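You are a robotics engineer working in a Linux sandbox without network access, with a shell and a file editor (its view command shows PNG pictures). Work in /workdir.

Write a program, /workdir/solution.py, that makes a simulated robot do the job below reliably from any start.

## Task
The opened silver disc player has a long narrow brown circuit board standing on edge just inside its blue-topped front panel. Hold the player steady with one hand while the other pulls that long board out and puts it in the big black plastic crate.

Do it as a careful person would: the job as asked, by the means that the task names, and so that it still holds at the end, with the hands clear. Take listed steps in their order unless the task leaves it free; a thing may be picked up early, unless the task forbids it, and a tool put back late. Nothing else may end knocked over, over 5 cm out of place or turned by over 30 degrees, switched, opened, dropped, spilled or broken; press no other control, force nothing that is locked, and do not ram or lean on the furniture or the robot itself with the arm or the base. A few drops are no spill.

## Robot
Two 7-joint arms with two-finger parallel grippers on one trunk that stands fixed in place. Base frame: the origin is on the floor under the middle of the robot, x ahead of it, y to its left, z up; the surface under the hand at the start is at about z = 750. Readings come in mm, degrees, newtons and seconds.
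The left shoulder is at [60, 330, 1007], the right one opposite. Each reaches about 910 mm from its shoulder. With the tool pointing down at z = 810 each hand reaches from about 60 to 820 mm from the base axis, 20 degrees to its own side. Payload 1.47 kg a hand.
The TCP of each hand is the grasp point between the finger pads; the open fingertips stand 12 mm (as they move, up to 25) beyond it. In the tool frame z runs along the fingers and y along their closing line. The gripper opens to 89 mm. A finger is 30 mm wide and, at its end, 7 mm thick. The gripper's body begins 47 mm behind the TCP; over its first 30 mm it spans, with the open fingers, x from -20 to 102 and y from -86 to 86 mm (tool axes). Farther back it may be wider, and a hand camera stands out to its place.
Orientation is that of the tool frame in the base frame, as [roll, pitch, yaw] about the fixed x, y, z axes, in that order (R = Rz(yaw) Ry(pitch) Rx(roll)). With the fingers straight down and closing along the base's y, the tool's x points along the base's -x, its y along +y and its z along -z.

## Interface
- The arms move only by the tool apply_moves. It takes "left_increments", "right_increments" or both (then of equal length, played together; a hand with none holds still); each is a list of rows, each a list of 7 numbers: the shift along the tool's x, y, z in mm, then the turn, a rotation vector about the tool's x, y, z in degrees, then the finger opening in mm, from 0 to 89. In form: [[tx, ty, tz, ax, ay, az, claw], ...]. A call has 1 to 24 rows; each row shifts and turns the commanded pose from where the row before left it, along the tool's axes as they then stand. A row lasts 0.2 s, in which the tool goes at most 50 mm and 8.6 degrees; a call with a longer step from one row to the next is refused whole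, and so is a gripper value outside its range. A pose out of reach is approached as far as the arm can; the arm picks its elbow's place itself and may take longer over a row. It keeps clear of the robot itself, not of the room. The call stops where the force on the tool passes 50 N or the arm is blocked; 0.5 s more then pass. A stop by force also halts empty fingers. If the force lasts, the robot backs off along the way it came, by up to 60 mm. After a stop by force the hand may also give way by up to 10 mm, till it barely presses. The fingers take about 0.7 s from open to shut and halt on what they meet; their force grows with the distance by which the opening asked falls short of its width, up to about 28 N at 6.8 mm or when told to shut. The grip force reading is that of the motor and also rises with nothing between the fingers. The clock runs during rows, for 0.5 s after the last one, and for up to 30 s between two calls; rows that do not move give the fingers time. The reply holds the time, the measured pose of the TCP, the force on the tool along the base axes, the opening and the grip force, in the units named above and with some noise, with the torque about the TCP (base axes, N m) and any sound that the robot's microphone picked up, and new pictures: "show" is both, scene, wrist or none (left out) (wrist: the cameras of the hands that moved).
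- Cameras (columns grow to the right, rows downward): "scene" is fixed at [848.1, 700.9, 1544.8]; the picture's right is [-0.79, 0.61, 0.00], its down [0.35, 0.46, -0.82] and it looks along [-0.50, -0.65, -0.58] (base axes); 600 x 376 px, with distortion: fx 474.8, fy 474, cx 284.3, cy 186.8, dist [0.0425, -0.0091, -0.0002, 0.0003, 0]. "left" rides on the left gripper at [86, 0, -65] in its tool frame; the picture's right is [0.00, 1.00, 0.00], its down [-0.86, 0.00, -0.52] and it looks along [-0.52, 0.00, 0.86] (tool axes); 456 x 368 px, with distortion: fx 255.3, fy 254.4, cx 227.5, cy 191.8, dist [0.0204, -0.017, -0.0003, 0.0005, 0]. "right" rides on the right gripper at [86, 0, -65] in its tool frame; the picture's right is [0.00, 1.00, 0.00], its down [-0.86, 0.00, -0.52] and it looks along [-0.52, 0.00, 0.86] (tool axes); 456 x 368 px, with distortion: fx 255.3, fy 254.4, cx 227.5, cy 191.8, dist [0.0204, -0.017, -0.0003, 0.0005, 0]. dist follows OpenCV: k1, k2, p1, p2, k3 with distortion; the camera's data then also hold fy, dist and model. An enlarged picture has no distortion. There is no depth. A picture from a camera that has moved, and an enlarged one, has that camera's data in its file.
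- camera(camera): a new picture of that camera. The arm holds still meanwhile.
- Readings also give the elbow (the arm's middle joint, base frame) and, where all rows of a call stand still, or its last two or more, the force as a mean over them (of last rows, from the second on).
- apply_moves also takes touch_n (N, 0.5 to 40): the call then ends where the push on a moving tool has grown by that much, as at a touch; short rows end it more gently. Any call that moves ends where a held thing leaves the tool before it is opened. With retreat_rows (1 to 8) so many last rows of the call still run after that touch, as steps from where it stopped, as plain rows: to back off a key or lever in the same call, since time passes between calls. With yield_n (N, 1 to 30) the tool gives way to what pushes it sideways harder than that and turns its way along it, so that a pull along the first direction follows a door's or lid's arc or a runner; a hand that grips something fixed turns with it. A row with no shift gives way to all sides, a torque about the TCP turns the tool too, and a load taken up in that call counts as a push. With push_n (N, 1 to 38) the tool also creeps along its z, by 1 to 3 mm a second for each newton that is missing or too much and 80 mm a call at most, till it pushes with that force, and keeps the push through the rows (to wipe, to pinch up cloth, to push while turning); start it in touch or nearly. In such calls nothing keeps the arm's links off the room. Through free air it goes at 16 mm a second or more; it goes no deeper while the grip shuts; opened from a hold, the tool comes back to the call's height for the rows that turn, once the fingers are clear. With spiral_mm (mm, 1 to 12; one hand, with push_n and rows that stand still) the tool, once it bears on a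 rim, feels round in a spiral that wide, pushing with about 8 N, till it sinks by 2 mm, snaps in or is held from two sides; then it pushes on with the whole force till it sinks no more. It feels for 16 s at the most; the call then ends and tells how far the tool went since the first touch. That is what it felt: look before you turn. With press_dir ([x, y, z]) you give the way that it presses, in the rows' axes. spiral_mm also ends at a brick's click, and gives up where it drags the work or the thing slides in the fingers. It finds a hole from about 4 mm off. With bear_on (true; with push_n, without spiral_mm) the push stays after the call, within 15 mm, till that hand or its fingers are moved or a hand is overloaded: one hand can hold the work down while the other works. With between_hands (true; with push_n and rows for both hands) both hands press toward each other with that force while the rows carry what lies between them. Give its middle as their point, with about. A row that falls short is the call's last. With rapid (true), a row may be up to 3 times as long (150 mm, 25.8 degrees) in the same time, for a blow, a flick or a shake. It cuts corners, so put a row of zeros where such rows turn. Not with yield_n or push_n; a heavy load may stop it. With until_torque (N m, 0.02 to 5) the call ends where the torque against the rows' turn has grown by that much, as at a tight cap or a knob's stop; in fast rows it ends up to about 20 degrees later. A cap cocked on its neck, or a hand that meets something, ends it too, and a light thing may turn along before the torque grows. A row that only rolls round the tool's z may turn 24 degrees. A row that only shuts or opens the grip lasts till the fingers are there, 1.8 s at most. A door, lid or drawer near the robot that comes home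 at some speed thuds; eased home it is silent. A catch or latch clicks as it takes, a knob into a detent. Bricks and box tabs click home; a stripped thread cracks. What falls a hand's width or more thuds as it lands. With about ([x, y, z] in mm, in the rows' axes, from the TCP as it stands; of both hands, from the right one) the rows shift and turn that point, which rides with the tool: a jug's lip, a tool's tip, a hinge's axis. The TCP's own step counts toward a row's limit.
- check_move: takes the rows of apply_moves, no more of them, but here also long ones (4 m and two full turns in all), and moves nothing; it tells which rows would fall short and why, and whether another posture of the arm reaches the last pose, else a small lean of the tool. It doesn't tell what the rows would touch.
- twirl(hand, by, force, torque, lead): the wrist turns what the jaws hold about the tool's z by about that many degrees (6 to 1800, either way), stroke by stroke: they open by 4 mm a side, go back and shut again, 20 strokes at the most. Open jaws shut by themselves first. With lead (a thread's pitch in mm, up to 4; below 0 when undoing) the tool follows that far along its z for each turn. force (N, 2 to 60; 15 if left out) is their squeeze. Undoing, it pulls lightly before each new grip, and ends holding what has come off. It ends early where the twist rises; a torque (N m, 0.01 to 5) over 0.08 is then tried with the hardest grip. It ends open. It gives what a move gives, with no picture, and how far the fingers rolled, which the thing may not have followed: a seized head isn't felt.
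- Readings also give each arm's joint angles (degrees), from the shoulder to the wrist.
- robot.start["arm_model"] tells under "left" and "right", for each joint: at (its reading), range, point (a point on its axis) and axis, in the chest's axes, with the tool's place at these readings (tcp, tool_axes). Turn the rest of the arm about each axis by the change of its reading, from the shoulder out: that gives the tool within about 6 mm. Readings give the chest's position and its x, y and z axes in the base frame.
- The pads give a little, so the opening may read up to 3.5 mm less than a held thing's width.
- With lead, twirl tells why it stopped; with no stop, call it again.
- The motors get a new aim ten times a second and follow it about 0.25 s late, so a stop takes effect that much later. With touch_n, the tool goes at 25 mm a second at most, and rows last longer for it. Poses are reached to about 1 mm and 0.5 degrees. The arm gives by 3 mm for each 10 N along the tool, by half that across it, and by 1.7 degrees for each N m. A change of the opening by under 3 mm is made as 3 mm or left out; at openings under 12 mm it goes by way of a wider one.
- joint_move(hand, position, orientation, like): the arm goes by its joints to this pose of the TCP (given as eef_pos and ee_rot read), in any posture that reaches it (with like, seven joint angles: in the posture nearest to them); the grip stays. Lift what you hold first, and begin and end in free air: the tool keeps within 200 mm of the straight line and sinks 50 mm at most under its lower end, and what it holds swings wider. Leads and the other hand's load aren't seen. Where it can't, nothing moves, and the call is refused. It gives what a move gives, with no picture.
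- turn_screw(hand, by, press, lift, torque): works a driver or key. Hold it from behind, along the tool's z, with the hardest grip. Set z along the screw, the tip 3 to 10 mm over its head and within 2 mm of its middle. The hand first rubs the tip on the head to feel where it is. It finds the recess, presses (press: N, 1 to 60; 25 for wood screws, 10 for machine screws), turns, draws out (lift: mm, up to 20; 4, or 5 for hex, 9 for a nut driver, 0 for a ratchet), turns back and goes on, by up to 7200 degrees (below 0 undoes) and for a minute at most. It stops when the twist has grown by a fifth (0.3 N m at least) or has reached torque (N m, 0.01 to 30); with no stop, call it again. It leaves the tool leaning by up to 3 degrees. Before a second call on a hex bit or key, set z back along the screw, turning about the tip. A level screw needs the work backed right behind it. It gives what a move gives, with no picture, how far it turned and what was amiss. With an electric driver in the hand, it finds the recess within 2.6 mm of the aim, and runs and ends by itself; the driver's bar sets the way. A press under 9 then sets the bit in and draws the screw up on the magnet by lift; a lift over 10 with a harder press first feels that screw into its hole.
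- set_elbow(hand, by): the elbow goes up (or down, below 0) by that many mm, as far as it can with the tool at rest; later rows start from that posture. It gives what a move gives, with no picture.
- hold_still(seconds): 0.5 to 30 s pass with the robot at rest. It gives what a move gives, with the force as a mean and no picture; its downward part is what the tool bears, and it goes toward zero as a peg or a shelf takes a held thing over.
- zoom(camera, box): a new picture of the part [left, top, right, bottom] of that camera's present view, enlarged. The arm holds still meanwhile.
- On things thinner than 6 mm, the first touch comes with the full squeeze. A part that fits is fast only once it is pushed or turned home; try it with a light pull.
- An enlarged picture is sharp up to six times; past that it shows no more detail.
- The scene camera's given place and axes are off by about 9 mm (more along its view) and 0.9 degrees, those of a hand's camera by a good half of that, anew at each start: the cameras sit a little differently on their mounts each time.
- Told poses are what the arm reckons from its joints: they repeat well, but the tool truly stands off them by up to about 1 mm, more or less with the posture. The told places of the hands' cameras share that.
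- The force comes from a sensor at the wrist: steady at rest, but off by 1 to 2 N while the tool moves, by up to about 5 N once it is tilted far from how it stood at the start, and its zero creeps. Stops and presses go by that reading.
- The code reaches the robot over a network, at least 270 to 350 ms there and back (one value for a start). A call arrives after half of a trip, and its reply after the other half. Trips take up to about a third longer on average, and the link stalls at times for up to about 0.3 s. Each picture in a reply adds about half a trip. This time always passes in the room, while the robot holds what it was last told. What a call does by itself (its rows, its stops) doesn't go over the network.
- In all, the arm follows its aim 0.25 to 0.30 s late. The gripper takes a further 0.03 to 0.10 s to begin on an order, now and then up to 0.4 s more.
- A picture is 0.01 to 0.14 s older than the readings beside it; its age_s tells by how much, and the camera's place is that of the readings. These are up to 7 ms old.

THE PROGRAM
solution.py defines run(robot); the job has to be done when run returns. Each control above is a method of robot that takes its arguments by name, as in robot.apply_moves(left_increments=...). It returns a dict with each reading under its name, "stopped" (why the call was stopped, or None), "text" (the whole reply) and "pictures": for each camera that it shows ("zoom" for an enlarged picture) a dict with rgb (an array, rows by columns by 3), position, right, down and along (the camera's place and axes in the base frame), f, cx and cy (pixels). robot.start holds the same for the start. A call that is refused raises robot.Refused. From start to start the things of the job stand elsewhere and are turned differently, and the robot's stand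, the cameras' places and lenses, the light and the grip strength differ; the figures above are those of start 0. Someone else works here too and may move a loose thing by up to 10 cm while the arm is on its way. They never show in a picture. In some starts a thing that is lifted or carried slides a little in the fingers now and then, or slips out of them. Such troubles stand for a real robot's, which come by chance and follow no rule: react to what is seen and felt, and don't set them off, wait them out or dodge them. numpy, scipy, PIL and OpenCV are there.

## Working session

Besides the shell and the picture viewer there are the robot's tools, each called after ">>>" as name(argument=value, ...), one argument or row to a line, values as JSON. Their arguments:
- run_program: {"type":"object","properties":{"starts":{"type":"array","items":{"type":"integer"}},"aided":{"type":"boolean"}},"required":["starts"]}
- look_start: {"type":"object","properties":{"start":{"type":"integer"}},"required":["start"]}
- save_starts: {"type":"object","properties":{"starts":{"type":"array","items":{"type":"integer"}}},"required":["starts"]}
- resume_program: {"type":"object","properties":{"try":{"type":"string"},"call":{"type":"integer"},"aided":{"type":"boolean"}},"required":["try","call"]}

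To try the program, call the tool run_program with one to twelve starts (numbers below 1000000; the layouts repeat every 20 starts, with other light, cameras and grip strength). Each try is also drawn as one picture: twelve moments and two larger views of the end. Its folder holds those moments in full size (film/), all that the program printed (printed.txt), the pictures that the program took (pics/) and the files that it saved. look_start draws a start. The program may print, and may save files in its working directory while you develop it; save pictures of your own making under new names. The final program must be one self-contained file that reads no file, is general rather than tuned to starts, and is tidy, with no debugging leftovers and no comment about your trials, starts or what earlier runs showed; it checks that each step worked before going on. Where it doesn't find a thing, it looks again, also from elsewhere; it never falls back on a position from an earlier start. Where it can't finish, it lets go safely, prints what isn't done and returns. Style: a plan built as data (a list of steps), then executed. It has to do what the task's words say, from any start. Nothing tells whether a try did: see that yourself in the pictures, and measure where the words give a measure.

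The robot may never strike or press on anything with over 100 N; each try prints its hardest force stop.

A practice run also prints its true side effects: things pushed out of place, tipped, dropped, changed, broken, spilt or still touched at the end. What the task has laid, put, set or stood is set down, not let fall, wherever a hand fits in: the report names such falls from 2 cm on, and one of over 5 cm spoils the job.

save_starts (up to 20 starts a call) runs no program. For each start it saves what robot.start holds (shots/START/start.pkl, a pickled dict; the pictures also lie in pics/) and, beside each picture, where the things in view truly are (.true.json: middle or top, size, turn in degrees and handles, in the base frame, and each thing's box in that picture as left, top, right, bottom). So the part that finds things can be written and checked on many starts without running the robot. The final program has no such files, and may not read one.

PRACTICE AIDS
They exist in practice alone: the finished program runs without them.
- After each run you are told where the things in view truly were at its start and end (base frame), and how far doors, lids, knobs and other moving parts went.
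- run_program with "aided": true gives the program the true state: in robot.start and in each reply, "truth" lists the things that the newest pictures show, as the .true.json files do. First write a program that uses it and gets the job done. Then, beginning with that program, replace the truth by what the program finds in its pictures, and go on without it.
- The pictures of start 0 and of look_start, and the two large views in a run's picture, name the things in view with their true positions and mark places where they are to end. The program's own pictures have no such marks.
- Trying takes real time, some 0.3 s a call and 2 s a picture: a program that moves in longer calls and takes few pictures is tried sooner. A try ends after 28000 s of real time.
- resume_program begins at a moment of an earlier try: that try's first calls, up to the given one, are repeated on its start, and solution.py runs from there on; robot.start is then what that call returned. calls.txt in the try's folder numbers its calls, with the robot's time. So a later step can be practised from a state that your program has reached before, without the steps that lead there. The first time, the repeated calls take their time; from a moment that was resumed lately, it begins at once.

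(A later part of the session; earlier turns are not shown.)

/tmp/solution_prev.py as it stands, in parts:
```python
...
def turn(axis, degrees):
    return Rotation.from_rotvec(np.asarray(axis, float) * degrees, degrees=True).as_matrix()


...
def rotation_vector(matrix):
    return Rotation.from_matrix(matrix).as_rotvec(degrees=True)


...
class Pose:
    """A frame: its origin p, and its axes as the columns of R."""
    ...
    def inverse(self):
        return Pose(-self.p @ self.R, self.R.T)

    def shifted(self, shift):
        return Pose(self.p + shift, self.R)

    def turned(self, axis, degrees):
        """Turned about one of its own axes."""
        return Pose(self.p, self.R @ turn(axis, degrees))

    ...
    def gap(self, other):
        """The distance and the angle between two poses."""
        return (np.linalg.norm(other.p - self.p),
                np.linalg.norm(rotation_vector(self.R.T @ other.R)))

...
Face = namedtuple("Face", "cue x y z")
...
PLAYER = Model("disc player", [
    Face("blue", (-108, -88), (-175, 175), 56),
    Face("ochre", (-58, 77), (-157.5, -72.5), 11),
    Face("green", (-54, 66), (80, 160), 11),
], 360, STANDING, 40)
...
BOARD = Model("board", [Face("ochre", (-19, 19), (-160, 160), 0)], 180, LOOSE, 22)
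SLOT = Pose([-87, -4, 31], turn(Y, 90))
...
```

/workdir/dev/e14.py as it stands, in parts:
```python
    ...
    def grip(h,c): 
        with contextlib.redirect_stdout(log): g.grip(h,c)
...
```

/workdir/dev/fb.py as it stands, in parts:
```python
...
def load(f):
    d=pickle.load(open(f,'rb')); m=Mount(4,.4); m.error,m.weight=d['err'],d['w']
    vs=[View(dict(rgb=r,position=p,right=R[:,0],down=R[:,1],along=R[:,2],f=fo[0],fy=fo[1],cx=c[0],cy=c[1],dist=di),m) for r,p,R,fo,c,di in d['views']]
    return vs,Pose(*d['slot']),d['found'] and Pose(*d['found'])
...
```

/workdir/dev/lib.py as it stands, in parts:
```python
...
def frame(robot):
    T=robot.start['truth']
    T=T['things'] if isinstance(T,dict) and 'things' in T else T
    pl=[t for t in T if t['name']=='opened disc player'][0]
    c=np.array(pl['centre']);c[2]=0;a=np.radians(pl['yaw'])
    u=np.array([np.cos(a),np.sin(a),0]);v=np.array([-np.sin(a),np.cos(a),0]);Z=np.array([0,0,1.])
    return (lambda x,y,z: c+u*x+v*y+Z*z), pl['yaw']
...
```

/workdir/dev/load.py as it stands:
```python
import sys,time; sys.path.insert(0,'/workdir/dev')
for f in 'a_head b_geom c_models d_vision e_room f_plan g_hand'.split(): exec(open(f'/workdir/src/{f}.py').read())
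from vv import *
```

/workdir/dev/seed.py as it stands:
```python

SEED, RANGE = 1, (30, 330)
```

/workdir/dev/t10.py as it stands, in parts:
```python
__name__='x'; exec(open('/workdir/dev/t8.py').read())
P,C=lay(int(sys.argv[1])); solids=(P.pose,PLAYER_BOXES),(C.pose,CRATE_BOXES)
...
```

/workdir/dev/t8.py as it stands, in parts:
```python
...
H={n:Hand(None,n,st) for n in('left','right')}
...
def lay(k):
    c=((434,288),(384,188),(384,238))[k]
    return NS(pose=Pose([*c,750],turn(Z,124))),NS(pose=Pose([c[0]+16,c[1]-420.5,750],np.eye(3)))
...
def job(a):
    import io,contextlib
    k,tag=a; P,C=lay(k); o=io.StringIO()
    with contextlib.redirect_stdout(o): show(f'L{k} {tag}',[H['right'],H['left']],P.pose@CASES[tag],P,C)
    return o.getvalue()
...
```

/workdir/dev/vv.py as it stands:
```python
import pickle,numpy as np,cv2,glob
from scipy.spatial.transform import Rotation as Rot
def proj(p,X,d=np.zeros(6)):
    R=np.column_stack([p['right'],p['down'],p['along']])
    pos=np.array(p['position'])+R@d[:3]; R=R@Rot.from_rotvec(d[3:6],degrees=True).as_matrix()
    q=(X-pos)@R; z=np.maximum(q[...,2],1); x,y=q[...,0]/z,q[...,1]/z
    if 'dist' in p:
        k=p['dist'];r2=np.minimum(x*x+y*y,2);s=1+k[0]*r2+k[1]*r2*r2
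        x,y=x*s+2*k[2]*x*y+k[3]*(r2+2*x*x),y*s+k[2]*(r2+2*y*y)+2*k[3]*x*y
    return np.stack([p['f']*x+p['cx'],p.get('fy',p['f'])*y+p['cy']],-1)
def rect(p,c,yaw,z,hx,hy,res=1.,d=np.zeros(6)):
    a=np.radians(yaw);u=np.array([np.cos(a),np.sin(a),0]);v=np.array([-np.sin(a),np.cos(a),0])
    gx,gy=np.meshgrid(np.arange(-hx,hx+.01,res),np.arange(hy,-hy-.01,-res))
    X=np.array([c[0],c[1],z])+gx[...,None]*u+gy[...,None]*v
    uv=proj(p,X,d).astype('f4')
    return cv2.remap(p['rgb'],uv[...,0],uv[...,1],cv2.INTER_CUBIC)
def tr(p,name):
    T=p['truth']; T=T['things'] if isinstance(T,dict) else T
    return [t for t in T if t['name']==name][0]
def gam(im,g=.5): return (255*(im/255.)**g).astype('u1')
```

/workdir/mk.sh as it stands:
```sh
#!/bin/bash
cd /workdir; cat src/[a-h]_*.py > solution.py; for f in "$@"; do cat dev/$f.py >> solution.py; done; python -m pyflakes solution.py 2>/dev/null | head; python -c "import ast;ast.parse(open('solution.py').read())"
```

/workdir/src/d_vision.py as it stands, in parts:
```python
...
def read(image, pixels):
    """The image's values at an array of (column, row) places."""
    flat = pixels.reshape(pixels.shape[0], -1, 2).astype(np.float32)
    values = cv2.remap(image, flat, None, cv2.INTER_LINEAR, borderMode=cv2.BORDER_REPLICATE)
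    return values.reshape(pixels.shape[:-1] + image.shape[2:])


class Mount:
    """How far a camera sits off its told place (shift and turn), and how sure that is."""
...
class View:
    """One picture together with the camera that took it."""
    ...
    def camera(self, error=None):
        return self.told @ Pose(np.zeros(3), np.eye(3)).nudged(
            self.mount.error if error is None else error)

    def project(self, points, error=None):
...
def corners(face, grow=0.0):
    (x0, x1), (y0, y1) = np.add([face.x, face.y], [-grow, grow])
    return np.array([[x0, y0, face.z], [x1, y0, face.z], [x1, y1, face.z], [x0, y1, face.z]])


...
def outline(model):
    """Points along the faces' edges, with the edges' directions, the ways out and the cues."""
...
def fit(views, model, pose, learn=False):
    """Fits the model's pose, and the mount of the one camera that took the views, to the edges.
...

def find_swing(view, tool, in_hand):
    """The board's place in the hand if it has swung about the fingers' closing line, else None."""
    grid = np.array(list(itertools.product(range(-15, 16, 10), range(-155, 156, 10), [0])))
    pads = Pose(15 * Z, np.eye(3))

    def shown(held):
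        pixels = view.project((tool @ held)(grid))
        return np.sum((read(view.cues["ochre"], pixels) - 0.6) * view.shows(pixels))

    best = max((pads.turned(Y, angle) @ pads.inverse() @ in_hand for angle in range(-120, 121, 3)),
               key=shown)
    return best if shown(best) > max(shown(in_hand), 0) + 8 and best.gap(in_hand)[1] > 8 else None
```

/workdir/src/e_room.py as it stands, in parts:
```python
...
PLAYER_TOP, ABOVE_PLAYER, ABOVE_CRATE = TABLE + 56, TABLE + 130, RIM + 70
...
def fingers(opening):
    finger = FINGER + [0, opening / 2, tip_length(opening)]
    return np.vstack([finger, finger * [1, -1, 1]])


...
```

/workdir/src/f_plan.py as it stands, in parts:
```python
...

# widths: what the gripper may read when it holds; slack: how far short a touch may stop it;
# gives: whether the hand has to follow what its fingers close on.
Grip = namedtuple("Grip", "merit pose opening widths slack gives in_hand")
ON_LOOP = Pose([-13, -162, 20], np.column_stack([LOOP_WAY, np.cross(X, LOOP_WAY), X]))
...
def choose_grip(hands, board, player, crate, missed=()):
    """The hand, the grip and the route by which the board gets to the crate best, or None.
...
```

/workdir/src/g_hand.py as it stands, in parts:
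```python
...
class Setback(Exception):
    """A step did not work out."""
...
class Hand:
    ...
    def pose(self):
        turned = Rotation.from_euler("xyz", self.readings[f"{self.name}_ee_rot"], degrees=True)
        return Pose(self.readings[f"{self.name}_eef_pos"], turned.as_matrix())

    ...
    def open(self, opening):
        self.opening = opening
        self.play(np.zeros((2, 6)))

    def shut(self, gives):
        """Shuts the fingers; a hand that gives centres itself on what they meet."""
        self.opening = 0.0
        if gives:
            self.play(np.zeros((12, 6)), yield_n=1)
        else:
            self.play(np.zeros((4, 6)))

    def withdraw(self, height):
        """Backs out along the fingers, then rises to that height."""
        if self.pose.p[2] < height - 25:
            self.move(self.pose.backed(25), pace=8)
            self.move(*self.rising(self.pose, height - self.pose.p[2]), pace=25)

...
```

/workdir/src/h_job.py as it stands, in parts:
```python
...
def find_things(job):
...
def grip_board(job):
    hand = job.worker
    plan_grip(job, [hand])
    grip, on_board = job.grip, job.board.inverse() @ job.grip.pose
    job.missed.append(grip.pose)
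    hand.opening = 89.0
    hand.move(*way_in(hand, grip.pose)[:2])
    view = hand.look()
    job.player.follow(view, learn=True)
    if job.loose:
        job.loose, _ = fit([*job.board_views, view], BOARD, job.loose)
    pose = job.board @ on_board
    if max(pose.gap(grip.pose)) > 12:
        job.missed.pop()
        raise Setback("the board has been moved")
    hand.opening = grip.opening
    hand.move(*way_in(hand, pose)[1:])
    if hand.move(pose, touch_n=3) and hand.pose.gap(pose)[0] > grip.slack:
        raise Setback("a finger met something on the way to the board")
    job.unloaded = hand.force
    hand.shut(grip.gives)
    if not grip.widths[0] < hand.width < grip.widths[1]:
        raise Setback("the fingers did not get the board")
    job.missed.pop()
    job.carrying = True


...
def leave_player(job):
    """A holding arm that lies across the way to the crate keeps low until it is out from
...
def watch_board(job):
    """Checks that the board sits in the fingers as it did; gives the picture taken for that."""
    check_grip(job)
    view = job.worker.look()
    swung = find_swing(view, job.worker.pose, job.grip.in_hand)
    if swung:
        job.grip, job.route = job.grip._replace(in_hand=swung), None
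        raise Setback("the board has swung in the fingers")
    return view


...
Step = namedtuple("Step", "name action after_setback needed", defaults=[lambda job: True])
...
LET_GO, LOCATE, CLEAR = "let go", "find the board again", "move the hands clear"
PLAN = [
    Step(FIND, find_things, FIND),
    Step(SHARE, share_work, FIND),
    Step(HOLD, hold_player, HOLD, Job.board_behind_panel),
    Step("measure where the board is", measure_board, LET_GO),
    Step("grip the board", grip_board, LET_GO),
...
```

```bash
cd /workdir && python - <<'E'
exec(open('dev/load.py').read())
import json,os
def pv(f,m=None):
    j=json.load(open(f[:-4]+'.json')); j['rgb']=cv2.imread(f)[...,::-1]; return View(j,m or Mount(.01,.01))
fs=['runs/025_start2/pics/084_right.png']+[f for f in sorted(glob.glob('runs/025_start6/pics/*_right.png'))][-5:-4]+['runs/025_start2/film/10_179s.png']
ims=[cv2.resize(gam(cv2.imread(f),.7),(456,368)) for f in fs]
cv2.imwrite('dev/m.png',np.hstack(ims))
P=Pose([384,187,750],turn(Z,124))
for f in sorted(glob.glob('runs/025_start5/pics/*_right.png'))[3:12]:
    v=pv(f); v.mount.error=np.array([1.1,.5,-1.6,0,-.4,0]); p,a=fit([v],PLAYER,P); print(f[-13:],p.p.round(1),round(p.yaw,1),a)
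E
```

```text
028_right.png [383.2 186.8 750.3] 124.0 [85]
030_right.png [383.3 186.4 749.6] 124.1 [67]
033_right.png [383.2 186.6 749.9] 124.0 [48]
054_right.png [389.  183.7 749.9] 125.7 [79]
056_right.png [388.7 184.  750.1] 125.7 [81]
059_right.png [388.8 183.9 750.3] 125.8 [84]
060_right.png [388.9 184.1 750.3] 125.8 [81]
066_right.png [388.9 183.9 750.2] 125.7 [74]
068_right.png [389.2 183.9 750.3] 125.8 [73]
```

View /workdir/dev/m.png

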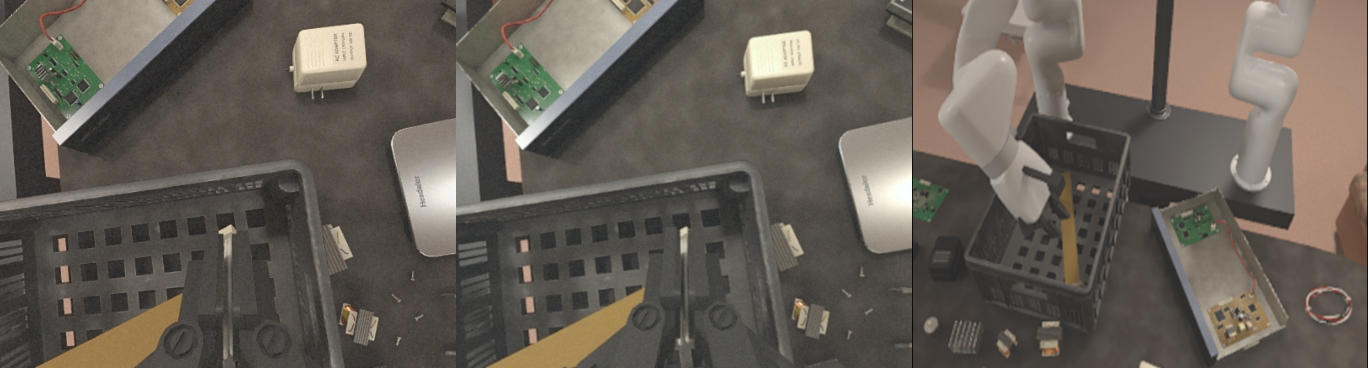

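```bash
cd /workdir && python - <<'E'
s=open('/workdir/src/d_vision.py').read()
a=s.index('def find_swing')
s=s[:a]+'''def find_swing(view, tool, in_hand):
    """The board's place in the hand if it has swung about the fingers' closing line, else None."""
    pieces = np.array([corners(Face("ochre", (-19, 19), (y, y + 20), 0)) for y in range(-160, 160, 20)])
    pads = Pose(15 * Z, np.eye(3))

    def shown(held):
        mask = np.zeros(view.rgb.shape[:2], np.uint8)
        for piece in (tool @ held)(pieces):
            if view.camera().inverse()(piece)[:, 2].min() > 20:
                cv2.fillConvexPoly(mask, np.int32(view.project(piece)), 1)
        return np.sum(mask * (view.cues["ochre"] - 0.3))

    best = max((pads.turned(Y, angle) @ pads.inverse() @ in_hand for angle in range(-120, 121, 2)),
               key=shown)
    return best if shown(best) > max(shown(in_hand), 0) + 1000 and best.gap(in_hand)[1] > 7 else None
'''
open('/workdir/src/d_vision.py','w').write(s)
E
cat > dev/t11.py <<'E'
__name__='x'; exec(open('/workdir/dev/t8.py').read())
import json
def pv(f):
    j=json.load(open(f[:-4]+'.json')); j['rgb']=cv2.imread(f)[...,::-1]; v=View(j,Mount(.01,.01))
    cam=Pose([86,0,-65],np.column_stack([[0,1,0],[-.857,0,-.515],[-.515,0,.857]])); return v,v.told@cam.inverse()
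P,C=lay(1); g=choose_grip([H['right']],P.pose@SLOT,P,C)[1]
src=open('/workdir/src/d_vision.py').read(); src=src[src.index('def find_swing'):].replace("    return best if","    print([round(shown(x)) for x in (in_hand,best)],rotation_vector(best.R@in_hand.R.T)[1].round(),end=' ')\n    return best if"); exec(src)
ims=[]
for f in sys.argv[1:]:
    v,tool=pv(f'/workdir/runs/{f}.png'); t=time.time(); r=find_swing(v,tool,g.in_hand); print(f,r is not None,round(time.time()-t,2))
    im=gam(v.rgb,.7)
    for h,c in ((g.in_hand,(0,255,0)),(r,(255,0,0))):
        if h:
            for u in v.project((tool@h)(outline(BOARD)[0])): cv2.circle(im,tuple(np.int32(u+.5)),2,c,-1)
    ims.append(cv2.resize(im,(342,276)))
while len(ims)%4: ims.append(ims[0]*0)
cv2.imwrite('/workdir/dev/m.png',np.vstack([np.hstack(ims[i:i+4]) for i in range(0,len(ims),4)])[...,::-1])
E
ls runs/025_start6/pics | grep right.png | tr '\n' ' '; python dev/t11.py 025_start2/pics/082_right 025_start2/pics/084_right 020_start18/pics/046_right 021_start0/pics/052_left 022_start3/pics/107_right $(ls runs/025_start3/pics/*_right.png | sed -n 7p | sed 's/runs.//;s/.png//') $(ls runs/025_start6/pics/*_right.png | tail -6 | head -2 | sed 's/runs.//;s/.png//')
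```

```text
000_right.png 003_right.png 009_right.png 028_right.png 031_right.png 034_right.png 056_right.png 059_right.png 061_right.png 062_right.png 069_right.png 071_right.png 074_right.png 084_right.png 086_right.png 098_right.png 100_right.png 103_right.png 104_right.png [-1158, 1771] 26.0 025_start2/pics/082_right True 0.16
[-1137, 1666] 24.0 025_start2/pics/084_right True 0.17
[-1024, -22] -38.0 020_start18/pics/046_right False 0.15
[-1203, -22] -38.0 021_start0/pics/052_left False 0.15
[-1203, 6384] 120.0 022_start3/pics/107_right True 0.15
[-984, -22] -38.0 025_start3/pics/044_right False 0.21
[-1203, 1476] 26.0 025_start6/pics/084_right True 0.19
[-1201, 1440] 26.0 025_start6/pics/086_right True 0.15
```

View /workdir/dev/m.png

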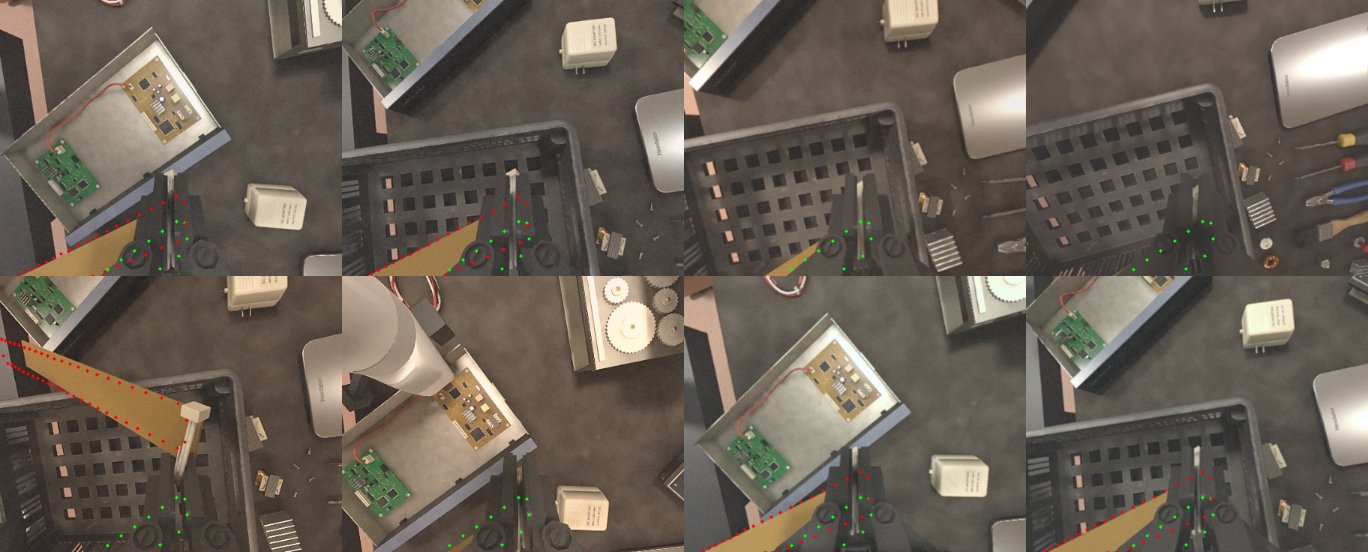

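```bash
cd /workdir && python - <<'E'
s=open('/workdir/src/d_vision.py').read()
a=s.index('\n\ndef find_swing')
open('/workdir/src/d_vision.py','w').write(s[:a])
s=open('/workdir/src/e_room.py').read()
s+='''

def find_swing(view, tool, in_hand):
    """The board's place in the hand if its loop has slid or swung between the pads, else None."""
    pieces = np.array([corners(Face("ochre", (-19, 19), (y, y + 20), 0)) for y in range(-160, 160, 20)])
    evidence = view.cues["ochre"] - 0.5
    cv2.fillConvexPoly(evidence, cv2.convexHull(np.int32(view.project(tool(fingers(8))))), 0)

    def shown(held):
        placed, mask = (tool @ held)(pieces), np.zeros(evidence.shape, np.uint8)
        ahead = view.camera().inverse()(placed)[..., 2].min(axis=1) > 20
        for outline_pixels in np.int32(view.project(placed[ahead])):
            cv2.fillConvexPoly(mask, outline_pixels, 1)
        return np.sum(mask * evidence)

    best = max((Pose((15 + slide) * Z, turn(Y, angle)) @ in_hand.shifted(-15 * Z)
                for slide in (0, 4, 8) for angle in range(-140, 141, 2)), key=shown)
    return best if shown(best) > max(shown(in_hand), 0) + 400 and best.gap(in_hand)[1] > 7 else None
'''
open('/workdir/src/e_room.py','w').write(s)
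s=open('/workdir/dev/t11.py').read()
s=s.replace('d_vision','e_room').replace("[1].round(),end","[1].round(),(best@in_hand.inverse())(15*Z)[2].round()-15,end")
open('/workdir/dev/t11.py','w').write(s)
E
python dev/t11.py 025_start2/pics/082_right 025_start2/pics/084_right 020_start18/pics/046_right 021_start0/pics/052_left 022_start3/pics/107_right 025_start3/pics/044_right 025_start6/pics/084_right 025_start6/pics/086_right
```

```text
[0, 333] 22.0 8.0 025_start2/pics/082_right False 0.08
[0, 271] 24.0 0.0 025_start2/pics/084_right False 0.08
[0, 0] -82.0 0.0 020_start18/pics/046_right False 0.08
[0, 0] -82.0 0.0 021_start0/pics/052_left False 0.08
[0, 4387] 122.0 0.0 022_start3/pics/107_right True 0.08
[0, 0] -82.0 0.0 025_start3/pics/044_right False 0.08
[0, 380] 24.0 4.0 025_start6/pics/084_right False 0.08
[0, 351] 22.0 8.0 025_start6/pics/086_right False 0.08
```

```bash
cd /workdir && python - <<'E'
s=open('/workdir/src/e_room.py').read()
s=s.replace("    cv2.fillConvexPoly(evidence, cv2.convexHull(np.int32(view.project(tool(fingers(8))))), 0)","    hiding = fingers(8)[fingers(8)[:, 2] > -20]\n    cv2.fillConvexPoly(evidence, cv2.convexHull(np.int32(view.project(tool(hiding)))), 0)")
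s=s.replace("""    best = max((Pose((15 + slide) * Z, turn(Y, angle)) @ in_hand.shifted(-15 * Z)
                for slide in (0, 4, 8) for angle in range(-140, 141, 2)), key=shown)""","""    best = max((Pose(15 * Z, turn(Y, angle)) @ in_hand.shifted(-15 * Z)
                for angle in range(-140, 141, 2)), key=shown)""").replace("if its loop has slid or swung","if its loop has swung")
open('/workdir/src/e_room.py','w').write(s)
s=open('/workdir/src/h_job.py').read()
s=s.replace("swung = find_swing(view, job.worker.pose, job.grip.in_hand)","swung = job.grip.on_loop and find_swing(view, job.worker.pose, job.grip.in_hand)").replace("hand.shut(grip.gives)","hand.shut(gives=grip.on_loop)")
open('/workdir/src/h_job.py','w').write(s)
s=open('/workdir/src/f_plan.py').read()
s=s.replace("""# widths: what the gripper may read when it holds; slack: how far short a touch may stop it;
# gives: whether the hand has to follow what its fingers close on.
Grip = namedtuple("Grip", "merit pose opening widths slack gives in_hand")""","""# widths: what the gripper may read when it holds; slack: how far short a touch may stop it;
# in_hand: the held board's pose in the tool's frame.
Grip = namedtuple("Grip", "merit pose opening widths slack on_loop in_hand")""")
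open('/workdir/src/f_plan.py','w').write(s)
E
sed -i 's/g.gives/g.on_loop/' dev/t8.py
python dev/t11.py 025_start2/pics/082_right 025_start2/pics/084_right 020_start18/pics/046_right 021_start0/pics/052_left 022_start3/pics/107_right 025_start3/pics/044_right 025_start6/pics/084_right 025_start6/pics/086_right; printf '\nSEED, RANGE = 2, (60, 420)\n' > dev/seed.py; ./mk.sh trace drop seed
```

```text
[-383, 1800] 24.0 0.0 025_start2/pics/082_right True 0.03
[-362, 1728] 24.0 0.0 025_start2/pics/084_right True 0.03
[-285, 57] 8.0 0.0 020_start18/pics/046_right False 0.03
[-428, -10] -38.0 0.0 021_start0/pics/052_left False 0.03
[-428, 4387] 122.0 0.0 022_start3/pics/107_right True 0.03
[-248, -10] -38.0 0.0 025_start3/pics/044_right False 0.03
[-428, 1397] 26.0 0.0 025_start6/pics/084_right True 0.03
[-428, 1378] 24.0 0.0 025_start6/pics/086_right True 0.03
```

```bash
cd /workdir && cat > dev/res.py <<'E'


# ---- development: resume with a loose board
_run = run
def _prep(job):
    job.worker, job.holder = job.hands[::-1]
    job.worker.opening = max(14, job.worker.width); job.worker.withdraw(ABOVE_CRATE)
    job.holder.opening = 0
    leave_player(job)
    find_things(job)
    raise Setback('resumed')
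PLAN.insert(0, Step('prep', _prep, LOCATE))
def run(robot):
    robot.start['arm_model'] = {'left': {'point': [[60, 330, 0]]}, 'right': {'point': [[60, -330, 0]]}}
    robot.start.setdefault('chest position', [0, 0, 1007]); robot.start.setdefault('chest axes', np.eye(3))
    _run(robot)
E
grep -E " (121\.1|159\.5) s" runs/022_start5/calls.txt; grep -B3 -m1 "^see that" runs/022_start6/log.txt | cut -c1-60;  grep -A1 -m1 "^see that" runs/022_start6/log.txt | cut -c1-60; sed -n 33,37p runs/022_start6/calls.txt; printf '\nSEED, RANGE = 2, (6000, 7000)\n' > dev/seed.py; ./mk.sh trace drop seed res
```

```text
52 121.1 s apply_moves
69 159.5 s apply_moves
    89.9 r 2  [533.4 256.5 983.4] [179.5 -24.6  88.6] F [-0.
    91.5 r 1  [533.1 256.3 983.6] [179.5 -24.6  88.6] F [-0.
  !! Slipped('forced')
see that the board lies in the crate
see that the board lies in the crate
    93.0 r 2  [533.3 256.4 983.2] [179.4 -24.6  88.6] F [ 0.
33 89.9 s apply_moves
34 91.5 s apply_moves
35 93.0 s apply_moves
36 95.5 s apply_moves
37 95.9 s camera
```

```bash
cd /workdir && ls && wc -l src/*.py && cat mk.sh && cat dev/seed.py dev/res.py dev/lg.sh
```

```text
dev
mk.sh
old
pics
runs
shots
solution.py
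src
start0
   16 src/a_head.py
   81 src/b_geom.py
   38 src/c_models.py
  234 src/d_vision.py
   84 src/e_room.py
  213 src/f_plan.py
  135 src/g_hand.py
  341 src/h_job.py
 1142 total
#!/bin/bash
cd /workdir; cat src/[a-h]_*.py > solution.py; for f in "$@"; do cat dev/$f.py >> solution.py; done; python -m pyflakes solution.py 2>/dev/null | head; python -c "import ast;ast.parse(open('solution.py').read())"

SEED, RANGE = 2, (6000, 7000)


# ---- development: resume with a loose board
_run = run
def _prep(job):
    job.worker, job.holder = job.hands[::-1]
    job.worker.opening = max(14, job.worker.width); job.worker.withdraw(ABOVE_CRATE)
    job.holder.opening = 0
    leave_player(job)
    find_things(job)
    raise Setback('resumed')
PLAN.insert(0, Step('prep', _prep, LOCATE))
def run(robot):
    robot.start['arm_model'] = {'left': {'point': [[60, 330, 0]]}, 'right': {'point': [[60, -330, 0]]}}
    robot.start.setdefault('chest position', [0, 0, 1007]); robot.start.setdefault('chest axes', np.eye(3))
    _run(robot)
#!/bin/bash
# compact log: from the first line matching $2, $3 lines
sed -n "/$2/,\$p" /workdir/runs/$1/log.txt | grep -v -E "see (crate|disc)" | grep -v -E "w 88\.[0-9] .*[0-9]  $" | grep -E "^ " | sed -E "s/J47 [-0-9.]+ [-0-9.]+//; s/stopped in row [0-9]+ \(\w+ hand\): the//; s/force on the tool changed.*/T/; s/ +/ /g; s/\[ /[/g; s/\{'(\w)\w+': ([0-9.]+)\}/\1\2/" | head -$3 | cut -c1-${4:-150}
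```

```bash
cd /workdir && cat src/a_head.py src/b_geom.py src/c_models.py src/h_job.py
```

```text
"""Pull the long board out of the opened disc player and set it down in the crate.

One hand pinches a wall of the player and presses it onto the table. The board stands too
close behind the front panel for a finger, so the other hand takes it by the stiff loop of
wire at its end. Lengths are in mm, angles in degrees, poses in the base frame.
"""
import itertools
from collections import Counter, namedtuple

import cv2
import numpy as np
from scipy.spatial.transform import Rotation

X, Y, Z = np.eye(3)
TABLE = 750.0


# ---------------------------------------------------------------- geometry

def turn(axis, degrees):
    return Rotation.from_rotvec(np.asarray(axis, float) * degrees, degrees=True).as_matrix()


def heading(vector):
    return float(np.degrees(np.arctan2(vector[1], vector[0])))


def wrap(degrees):
    return (degrees + 180.0) % 360.0 - 180.0


def unit(vector):
    return vector / np.maximum(np.linalg.norm(vector, axis=-1, keepdims=True), 1e-9)


def rotation_vector(matrix):
    return Rotation.from_matrix(matrix).as_rotvec(degrees=True)


def polyline(corners, spacing):
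    """Evenly spaced points along a line through the corners."""
    corners = np.array(corners, float)
    lengths = np.r_[0, np.cumsum(np.linalg.norm(np.diff(corners, axis=0), axis=1))]
    places = np.arange(0, lengths[-1], spacing)
    return np.column_stack([np.interp(places, lengths, column) for column in corners.T])


class Pose:
    """A frame: its origin p, and its axes as the columns of R."""

    def __init__(self, p, R):
        self.p, self.R = np.array(p, float), np.array(R, float)

    def __call__(self, points):
        return np.asarray(points, float) @ self.R.T + self.p

    def __matmul__(self, other):
        return Pose(self(other.p), self.R @ other.R)

    def inverse(self):
        return Pose(-self.p @ self.R, self.R.T)

    def shifted(self, shift):
        return Pose(self.p + shift, self.R)

    def turned(self, axis, degrees):
        """Turned about one of its own axes."""
        return Pose(self.p, self.R @ turn(axis, degrees))

    def nudged(self, step):
        """Shifted by step[:3] and turned about its origin by the rotation vector step[3:]."""
        return Pose(self.p + step[:3], turn(step[3:], 1) @ self.R)

    def backed(self, distance):
        return self.shifted(-distance * self.R[:, 2])

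    def at_height(self, z):
        return self.shifted((z - self.p[2]) * Z)

    def gap(self, other):
        """The distance and the angle between two poses."""
        return (np.linalg.norm(other.p - self.p),
                np.linalg.norm(rotation_vector(self.R.T @ other.R)))

    @property
    def yaw(self):
        return heading(self.R[:, 0])


def pointing_down(point, yaw, tilt=0.0):
    """A tool pose with its x heading along yaw; a positive tilt swings the fingers that way."""
    return Pose(point, turn(Z, yaw) @ turn(X, 180) @ turn(Y, tilt))



def on_table(pose):
    return Pose([*pose.p[:2], TABLE], turn(Z, pose.yaw))


# ---------------------------------------------------------------- what the things look like

# A level rectangle in a thing's own frame, and the cue that sets it off from what is round it.
Face = namedtuple("Face", "cue x y z")

# period: the turn after which it looks the same; freedom: how far a fit may shift and turn it;
# proof: how many edge points a picture must confirm for the thing to count as found.
Model = namedtuple("Model", "name faces period freedom proof")
STANDING = np.array([50.0, 50.0, 1.0, 0.05, 0.05, 10.0])
LOOSE = np.array([50.0, 50.0, 25.0, 30.0, 30.0, 10.0])

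# The player's frame lies on the table under its middle; x runs from the front panel to the rear.
PLAYER = Model("disc player", [
    Face("blue", (-108, -88), (-175, 175), 56),
    Face("ochre", (-58, 77), (-157.5, -72.5), 11),
    Face("green", (-54, 66), (80, 160), 11),
], 360, STANDING, 40)

# The crate's frame lies on the table under its middle; x runs along its length.
CRATE = Model("crate", [
    Face("light", (-185, 185), (-148, -139), 172),
    Face("light", (-185, 185), (139, 148), 172),
    Face("light", (-198.5, -189), (-135, 135), 172),
    Face("light", (189, 198.5), (-135, 135), 172),
    *(Face("dark", (x - 12.5, x + 12.5), (y - 12.5, y + 12.5), 13)
      for x in 42.6 * np.arange(-3.5, 4) for y in 48.4 * np.arange(-2, 3)),
], 180, STANDING, 120)

# The board's frame lies in its middle; z stands out of the face that carries the wire loop,
# y runs away from the loop's end, and x points to the edge that is lowest in the player.
BOARD = Model("board", [Face("ochre", (-19, 19), (-160, 160), 0)], 180, LOOSE, 22)
SLOT = Pose([-87, -4, 31], turn(Y, 90))
LOOP = polyline([[-8.5, -149, 1], [-21, -149, 1], [-26.5, -153, 6], [-21, -159.5, 17],
                 [-9, -163.5, 22], [1, -164, 22], [25, -163, 17]], 2.0)
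LOOP_WAY = turn(X, 36) @ Z
LOOP_THICKNESS = 5.0


# ---------------------------------------------------------------- the steps

class Job:
    """What is known and decided so far."""

    def __init__(self, robot):
        self.robot = robot
        readings = dict(robot.start)
        self.hands = [Hand(robot, name, readings) for name in ("left", "right")]
        self.player, self.crate = Standing(PLAYER), Standing(CRATE)
        self.worker = self.holder = None
        self.hold = None           # where the holding hand pinches the player
        self.loose = None          # the board's pose once it has left its slot
        self.board_views = []
        self.grip = self.route = self.unloaded = None
        self.carrying = False
        self.missed = []

    @property
    def slot(self):
        return self.player.pose @ SLOT

    @property
    def board(self):
        return self.loose or self.slot

    def board_behind_panel(self):
        return np.all(np.less(self.board.gap(self.slot), (30, MOST_LEAN)))

    def holder_in_the_way(self):
        toward_crate = self.crate.pose.p[1] - self.player.pose.p[1]
        return self.hold is not None and self.holder.side * toward_crate > 0


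def scene_view(robot):
    return View(robot.camera(camera="scene")["pictures"]["scene"], Mount(6.0, 0.6))


def find_things(job):
    views = [scene_view(job.robot)] + [hand.look() for hand in job.hands]
    for thing, view in itertools.product((job.player, job.crate), views):
        thing.follow(view)
    move_clear(job)
    for thing in (job.crate, job.player):
        places = [np.array([x, y, TABLE]) for x in (400, 600) for y in (200, -200, 500, -500)]
        for place in places if thing.pose is None else [thing.pose.p, *places]:
            hand = job.hands[0 if place[1] > 0 else 1]
            found = thing.follow(hand.look_at(place, -60 * hand.side, 5, 450))
            hand.move(hand.standby)
            if found:
                break
        else:
            raise Setback(f"the {thing.model.name} is not to be seen")


def share_work(job):
    """The hand on the crate's side takes the board, unless the other has a much better grip."""
    toward_crate = job.crate.pose.p[1] - job.player.pose.p[1]
    other = dict(zip(job.hands, job.hands[::-1]))
    able = [hand for hand in sorted(job.hands, key=lambda hand: -hand.side * toward_crate)
            if not job.board_behind_panel() or choose_hold(other[hand], job.player.pose)]
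    plan_grip(job, able)
    job.holder = other[job.worker]


def plan_grip(job, hands):
    chosen = choose_grip(hands, job.board, job.player, job.crate, job.missed)
    if chosen is None:
        raise Setback("there is no way to take the board from where it is")
    job.worker, job.grip, job.route = chosen


def hold_player(job):
    hand, player = job.holder, job.player
    let_go_of_player(job)
    if not player.follow(hand.look_at(player.pose.p, hand.pose.yaw, 10)):
        raise Setback("the player is not where it stood")
    spot = choose_hold(hand, player.pose)
    if spot is None:
        raise Setback("the player's rear wall is out of reach")
    hand.opening = 20.0
    hand.move(hand.within_reach(spot.backed(190)))
    before = player.pose
    if player.follow(hand.look()) and max(player.pose.gap(before)) > 6:
        raise Setback("the player has been moved")
    job.hold = spot
    hand.move(spot.backed(100), spot.backed(50), pace=25)
    if hand.move(spot, touch_n=4):
        raise Setback("a finger met something beside the rear wall")
    unloaded = hand.force
    hand.shut(gives=True)
    hand.push(-3 * Z, 2)
    if not (0.5 < hand.width < 6 and (hand.force - unloaded)[2] > 2):
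        raise Setback("the fingers have no hold on the rear wall")


def measure_board(job):
    """Two close views from different sides; they also tell how the camera sits on the hand."""
    hand, player = job.worker, job.player
    job.board_views = [hand.look_at(job.board.p, yaw, 15, 300)
                       for yaw in (player.pose.yaw, player.pose.yaw - 110)]
    seen = any([player.follow(view) for view in job.board_views])
    if job.loose:
        job.loose, agree = fit(job.board_views, BOARD, job.loose)
        seen = min(agree) >= BOARD.proof
    if not seen:
        raise Setback("the board is not where it was")


def grip_board(job):
    hand = job.worker
    plan_grip(job, [hand])
    grip, on_board = job.grip, job.board.inverse() @ job.grip.pose
    job.missed.append(grip.pose)
    hand.opening = 89.0
    hand.move(*way_in(hand, grip.pose)[:2])
    view = hand.look()
    job.player.follow(view, learn=True)
    if job.loose:
        job.loose, _ = fit([*job.board_views, view], BOARD, job.loose)
    pose = job.board @ on_board
    if max(pose.gap(grip.pose)) > 12:
        job.missed.pop()
        raise Setback("the board has been moved")
    hand.opening = grip.opening
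    hand.move(*way_in(hand, pose)[1:])
    if hand.move(pose, touch_n=3) and hand.pose.gap(pose)[0] > grip.slack:
        raise Setback("a finger met something on the way to the board")
    job.unloaded = hand.force
    hand.shut(gives=grip.on_loop)
    if not grip.widths[0] < hand.width < grip.widths[1]:
        raise Setback("the fingers did not get the board")
    job.missed.pop()
    job.carrying = True


def pull_board(job):
    """Pulls straight up until the board is free, then lifts it clear of the player's panel."""
    hand = job.worker
    start = hand.pose
    for _ in range(10):
        hand.push(6 * Z, 4)
        check_grip(job)
        if job.hold and job.holder.width < 0.5:
            raise Setback("the player has slipped out of the holding hand")
        pull = (job.unloaded - hand.force)[2]
        if pull < 3 and hand.pose.p[2] > start.p[2] + 10:
            break
        if pull > (40 if job.hold else 8):
            raise Setback("the board is caught")
    else:
        raise Setback("the board does not come free")
    off_panel = start.shifted(4 * job.board.R[:, 2])
    hand.move(*(hand.within_reach(off_panel.shifted(up * Z), spare)
                for up, spare in ((35, 0), (75, 12))), pace=8)
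    check_grip(job)


def leave_player(job):
    """A holding arm that lies across the way to the crate keeps low until it is out from
    under the other arm."""
    hand = job.holder
    let_go_of_player(job)
    if job.holder_in_the_way():
        inward = hand.inward(job.hold)
        hand.move(job.hold.shifted(100 * inward).at_height(ABOVE_PLAYER),
                  job.hold.shifted(180 * inward).at_height(ABOVE_CRATE))
    hand.move(hand.standby)
    job.hold = None


def choose_route(job):
    hand = job.worker
    options = (best_route(routes, hand, hand.pose, job.grip, job.player, job.crate)
               for routes in ROUTES)
    job.route = next(filter(None, options), None)
    if job.route is None:
        raise Setback("there is no way to set it down as it is held")


def lift_board(job):
    hand = job.worker
    hand.move(*way_up(hand, hand.pose, job.grip, job.route), pace=20)
    watch_board(job)


def carry_board(job):
    hand, goal = job.worker, job.route.goal
    aimed_at = goal.pose
    hand.move(aimed_at @ job.route.stations[0], pace=25)
    view = watch_board(job)
    if not (goal.follow(view) or goal.follow(scene_view(job.robot))):
        raise Setback(f"the {goal.model.name} is not to be seen")
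    if max(goal.pose.gap(aimed_at)) > 15:
        job.route = None
        raise Setback(f"the {goal.model.name} has been moved")


def set_board_down(job):
    hand = job.worker
    over, entered, inside, down = (job.route.goal.pose @ pose for pose in job.route.stations)
    hand.move(over.shifted(-15 * Z), pace=20)
    if hand.move(entered, inside, touch_n=4):
        raise Setback("something is in the way")
    touched = hand.move(down.shifted(-40 * Z), touch_n=2.5)
    if hand.pose.p[2] > down.p[2] + 12:
        touched = hand.move(down.shifted(-40 * Z), touch_n=6)
    if not touched or hand.pose.p[2] > down.p[2] + 40:
        raise Setback("it did not come to rest")
    let_go_of_board(job, wider=10)


def let_go(job):
    """Whatever the fingers still hold is lowered until it touches something, and let go there."""
    hand = job.worker
    if job.carrying and hand.width > job.grip.widths[0]:
        hand.move(hand.pose.at_height(TABLE + 10), touch_n=4)
    let_go_of_board(job)
    leave_player(job)


def locate_board(job):
    """Looks for the board wherever it may have come to lie."""
    hand, yaw = job.worker, job.player.pose.yaw
    between = (job.slot.p + job.crate.pose.p) / 2
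    for place in (job.board.p, job.crate.pose.p, job.slot.p, between):
        views = [hand.look_at(place * [1, 1, 0] + (TABLE + 15) * Z, yaw + aside, lean)
                 for aside, lean in ((0, 3), (0, 28), (-80, 22))]
        for thing in (job.player, job.crate):
            thing.follow(views[0])
        found = find_board(views, job.slot)
        if found:
            job.loose = None if np.all(np.less(found.gap(job.slot), (6, 12))) else found
            return
    raise Setback("it is not to be seen")


def move_clear(job):
    for hand in job.hands:
        hand.move(hand.standby)


def check_result(job):
    outline = job.board(corners(BOARD.faces[0]))
    if not within_crate(outline, job.crate.pose, spare=10) or outline[:, 2].max() > RIM:
        raise Setback("it lies elsewhere")


def check_grip(job):
    if job.worker.width < job.grip.widths[0]:
        raise Slipped("the board has slipped out of the fingers")


def watch_board(job):
    """Checks that the board sits in the fingers as it did; gives the picture taken for that."""
    check_grip(job)
    view = job.worker.look()
    swung = job.grip.on_loop and find_swing(view, job.worker.pose, job.grip.in_hand)
    if swung:
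        job.grip, job.route = job.grip._replace(in_hand=swung), None
        raise Setback("the board has swung in the fingers")
    return view


def let_go_of_board(job, wider=0):
    hand = job.worker
    if job.carrying:
        job.loose, job.carrying = hand.pose @ job.grip.in_hand, False
    if hand.opening == 0:
        hand.open(job.grip.opening + wider)
    hand.withdraw(ABOVE_CRATE)


def let_go_of_player(job):
    hand = job.holder
    if hand.opening == 0:
        hand.open(20.0)
    hand.withdraw(ABOVE_PLAYER)


# ---------------------------------------------------------------- the plan

# after_setback names the step to go on with when this one does not work out;
# needed tells whether the step applies.
Step = namedtuple("Step", "name action after_setback needed", defaults=[lambda job: True])
FIND, SHARE = "find the player and the crate", "share the work between the hands"
HOLD, WAY, ROUTE = "hold the player", "clear the way to the crate", "choose a route"
LET_GO, LOCATE, CLEAR = "let go", "find the board again", "move the hands clear"
PLAN = [
    Step(FIND, find_things, FIND),
    Step(SHARE, share_work, FIND),
    Step(HOLD, hold_player, HOLD, Job.board_behind_panel),
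    Step("measure where the board is", measure_board, LET_GO),
    Step("grip the board", grip_board, LET_GO),
    Step("pull the board out", pull_board, LET_GO),
    Step(WAY, leave_player, WAY, Job.holder_in_the_way),
    Step(ROUTE, choose_route, LET_GO, lambda job: job.route is None),
    Step("lift the board", lift_board, ROUTE),
    Step("carry the board", carry_board, ROUTE),
    Step("set the board down", set_board_down, ROUTE),
    Step(LET_GO, let_go, LET_GO),
    Step(LOCATE, locate_board, LOCATE),
    Step(CLEAR, move_clear, CLEAR),
    Step("see the board in the crate", check_result, SHARE),
]
MOST_SETBACKS = 4
MOST_ROUNDS = 12


def give_up(job):
    try:
        if job.worker:
            let_go(job)
        move_clear(job)
    except (Setback, job.robot.Refused) as trouble:
        print(f"Could not let go and move clear: {trouble}.")


def run(robot):
    job = Job(robot)
    names = [step.name for step in PLAN]
    setbacks, rounds, index = Counter(), 1, 0
    while index < len(PLAN):
        step = PLAN[index]
        try:
            if step.needed(job):
                step.action(job)
            index += 1
        except (Setback, robot.Refused) as trouble:
            print(f"Could not {step.name}: {trouble}.")
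            index = names.index(LET_GO if isinstance(trouble, Slipped) else step.after_setback)
            setbacks[step.name] += 1
            if step is PLAN[-1]:
                setbacks, rounds = Counter(), rounds + 1
            if setbacks[step.name] > MOST_SETBACKS or rounds > MOST_ROUNDS:
                give_up(job)
                print("Not done:", "; ".join(names[min(index, names.index(step.name)):]))
                return
    print("Done: the board lies in the crate.")
```

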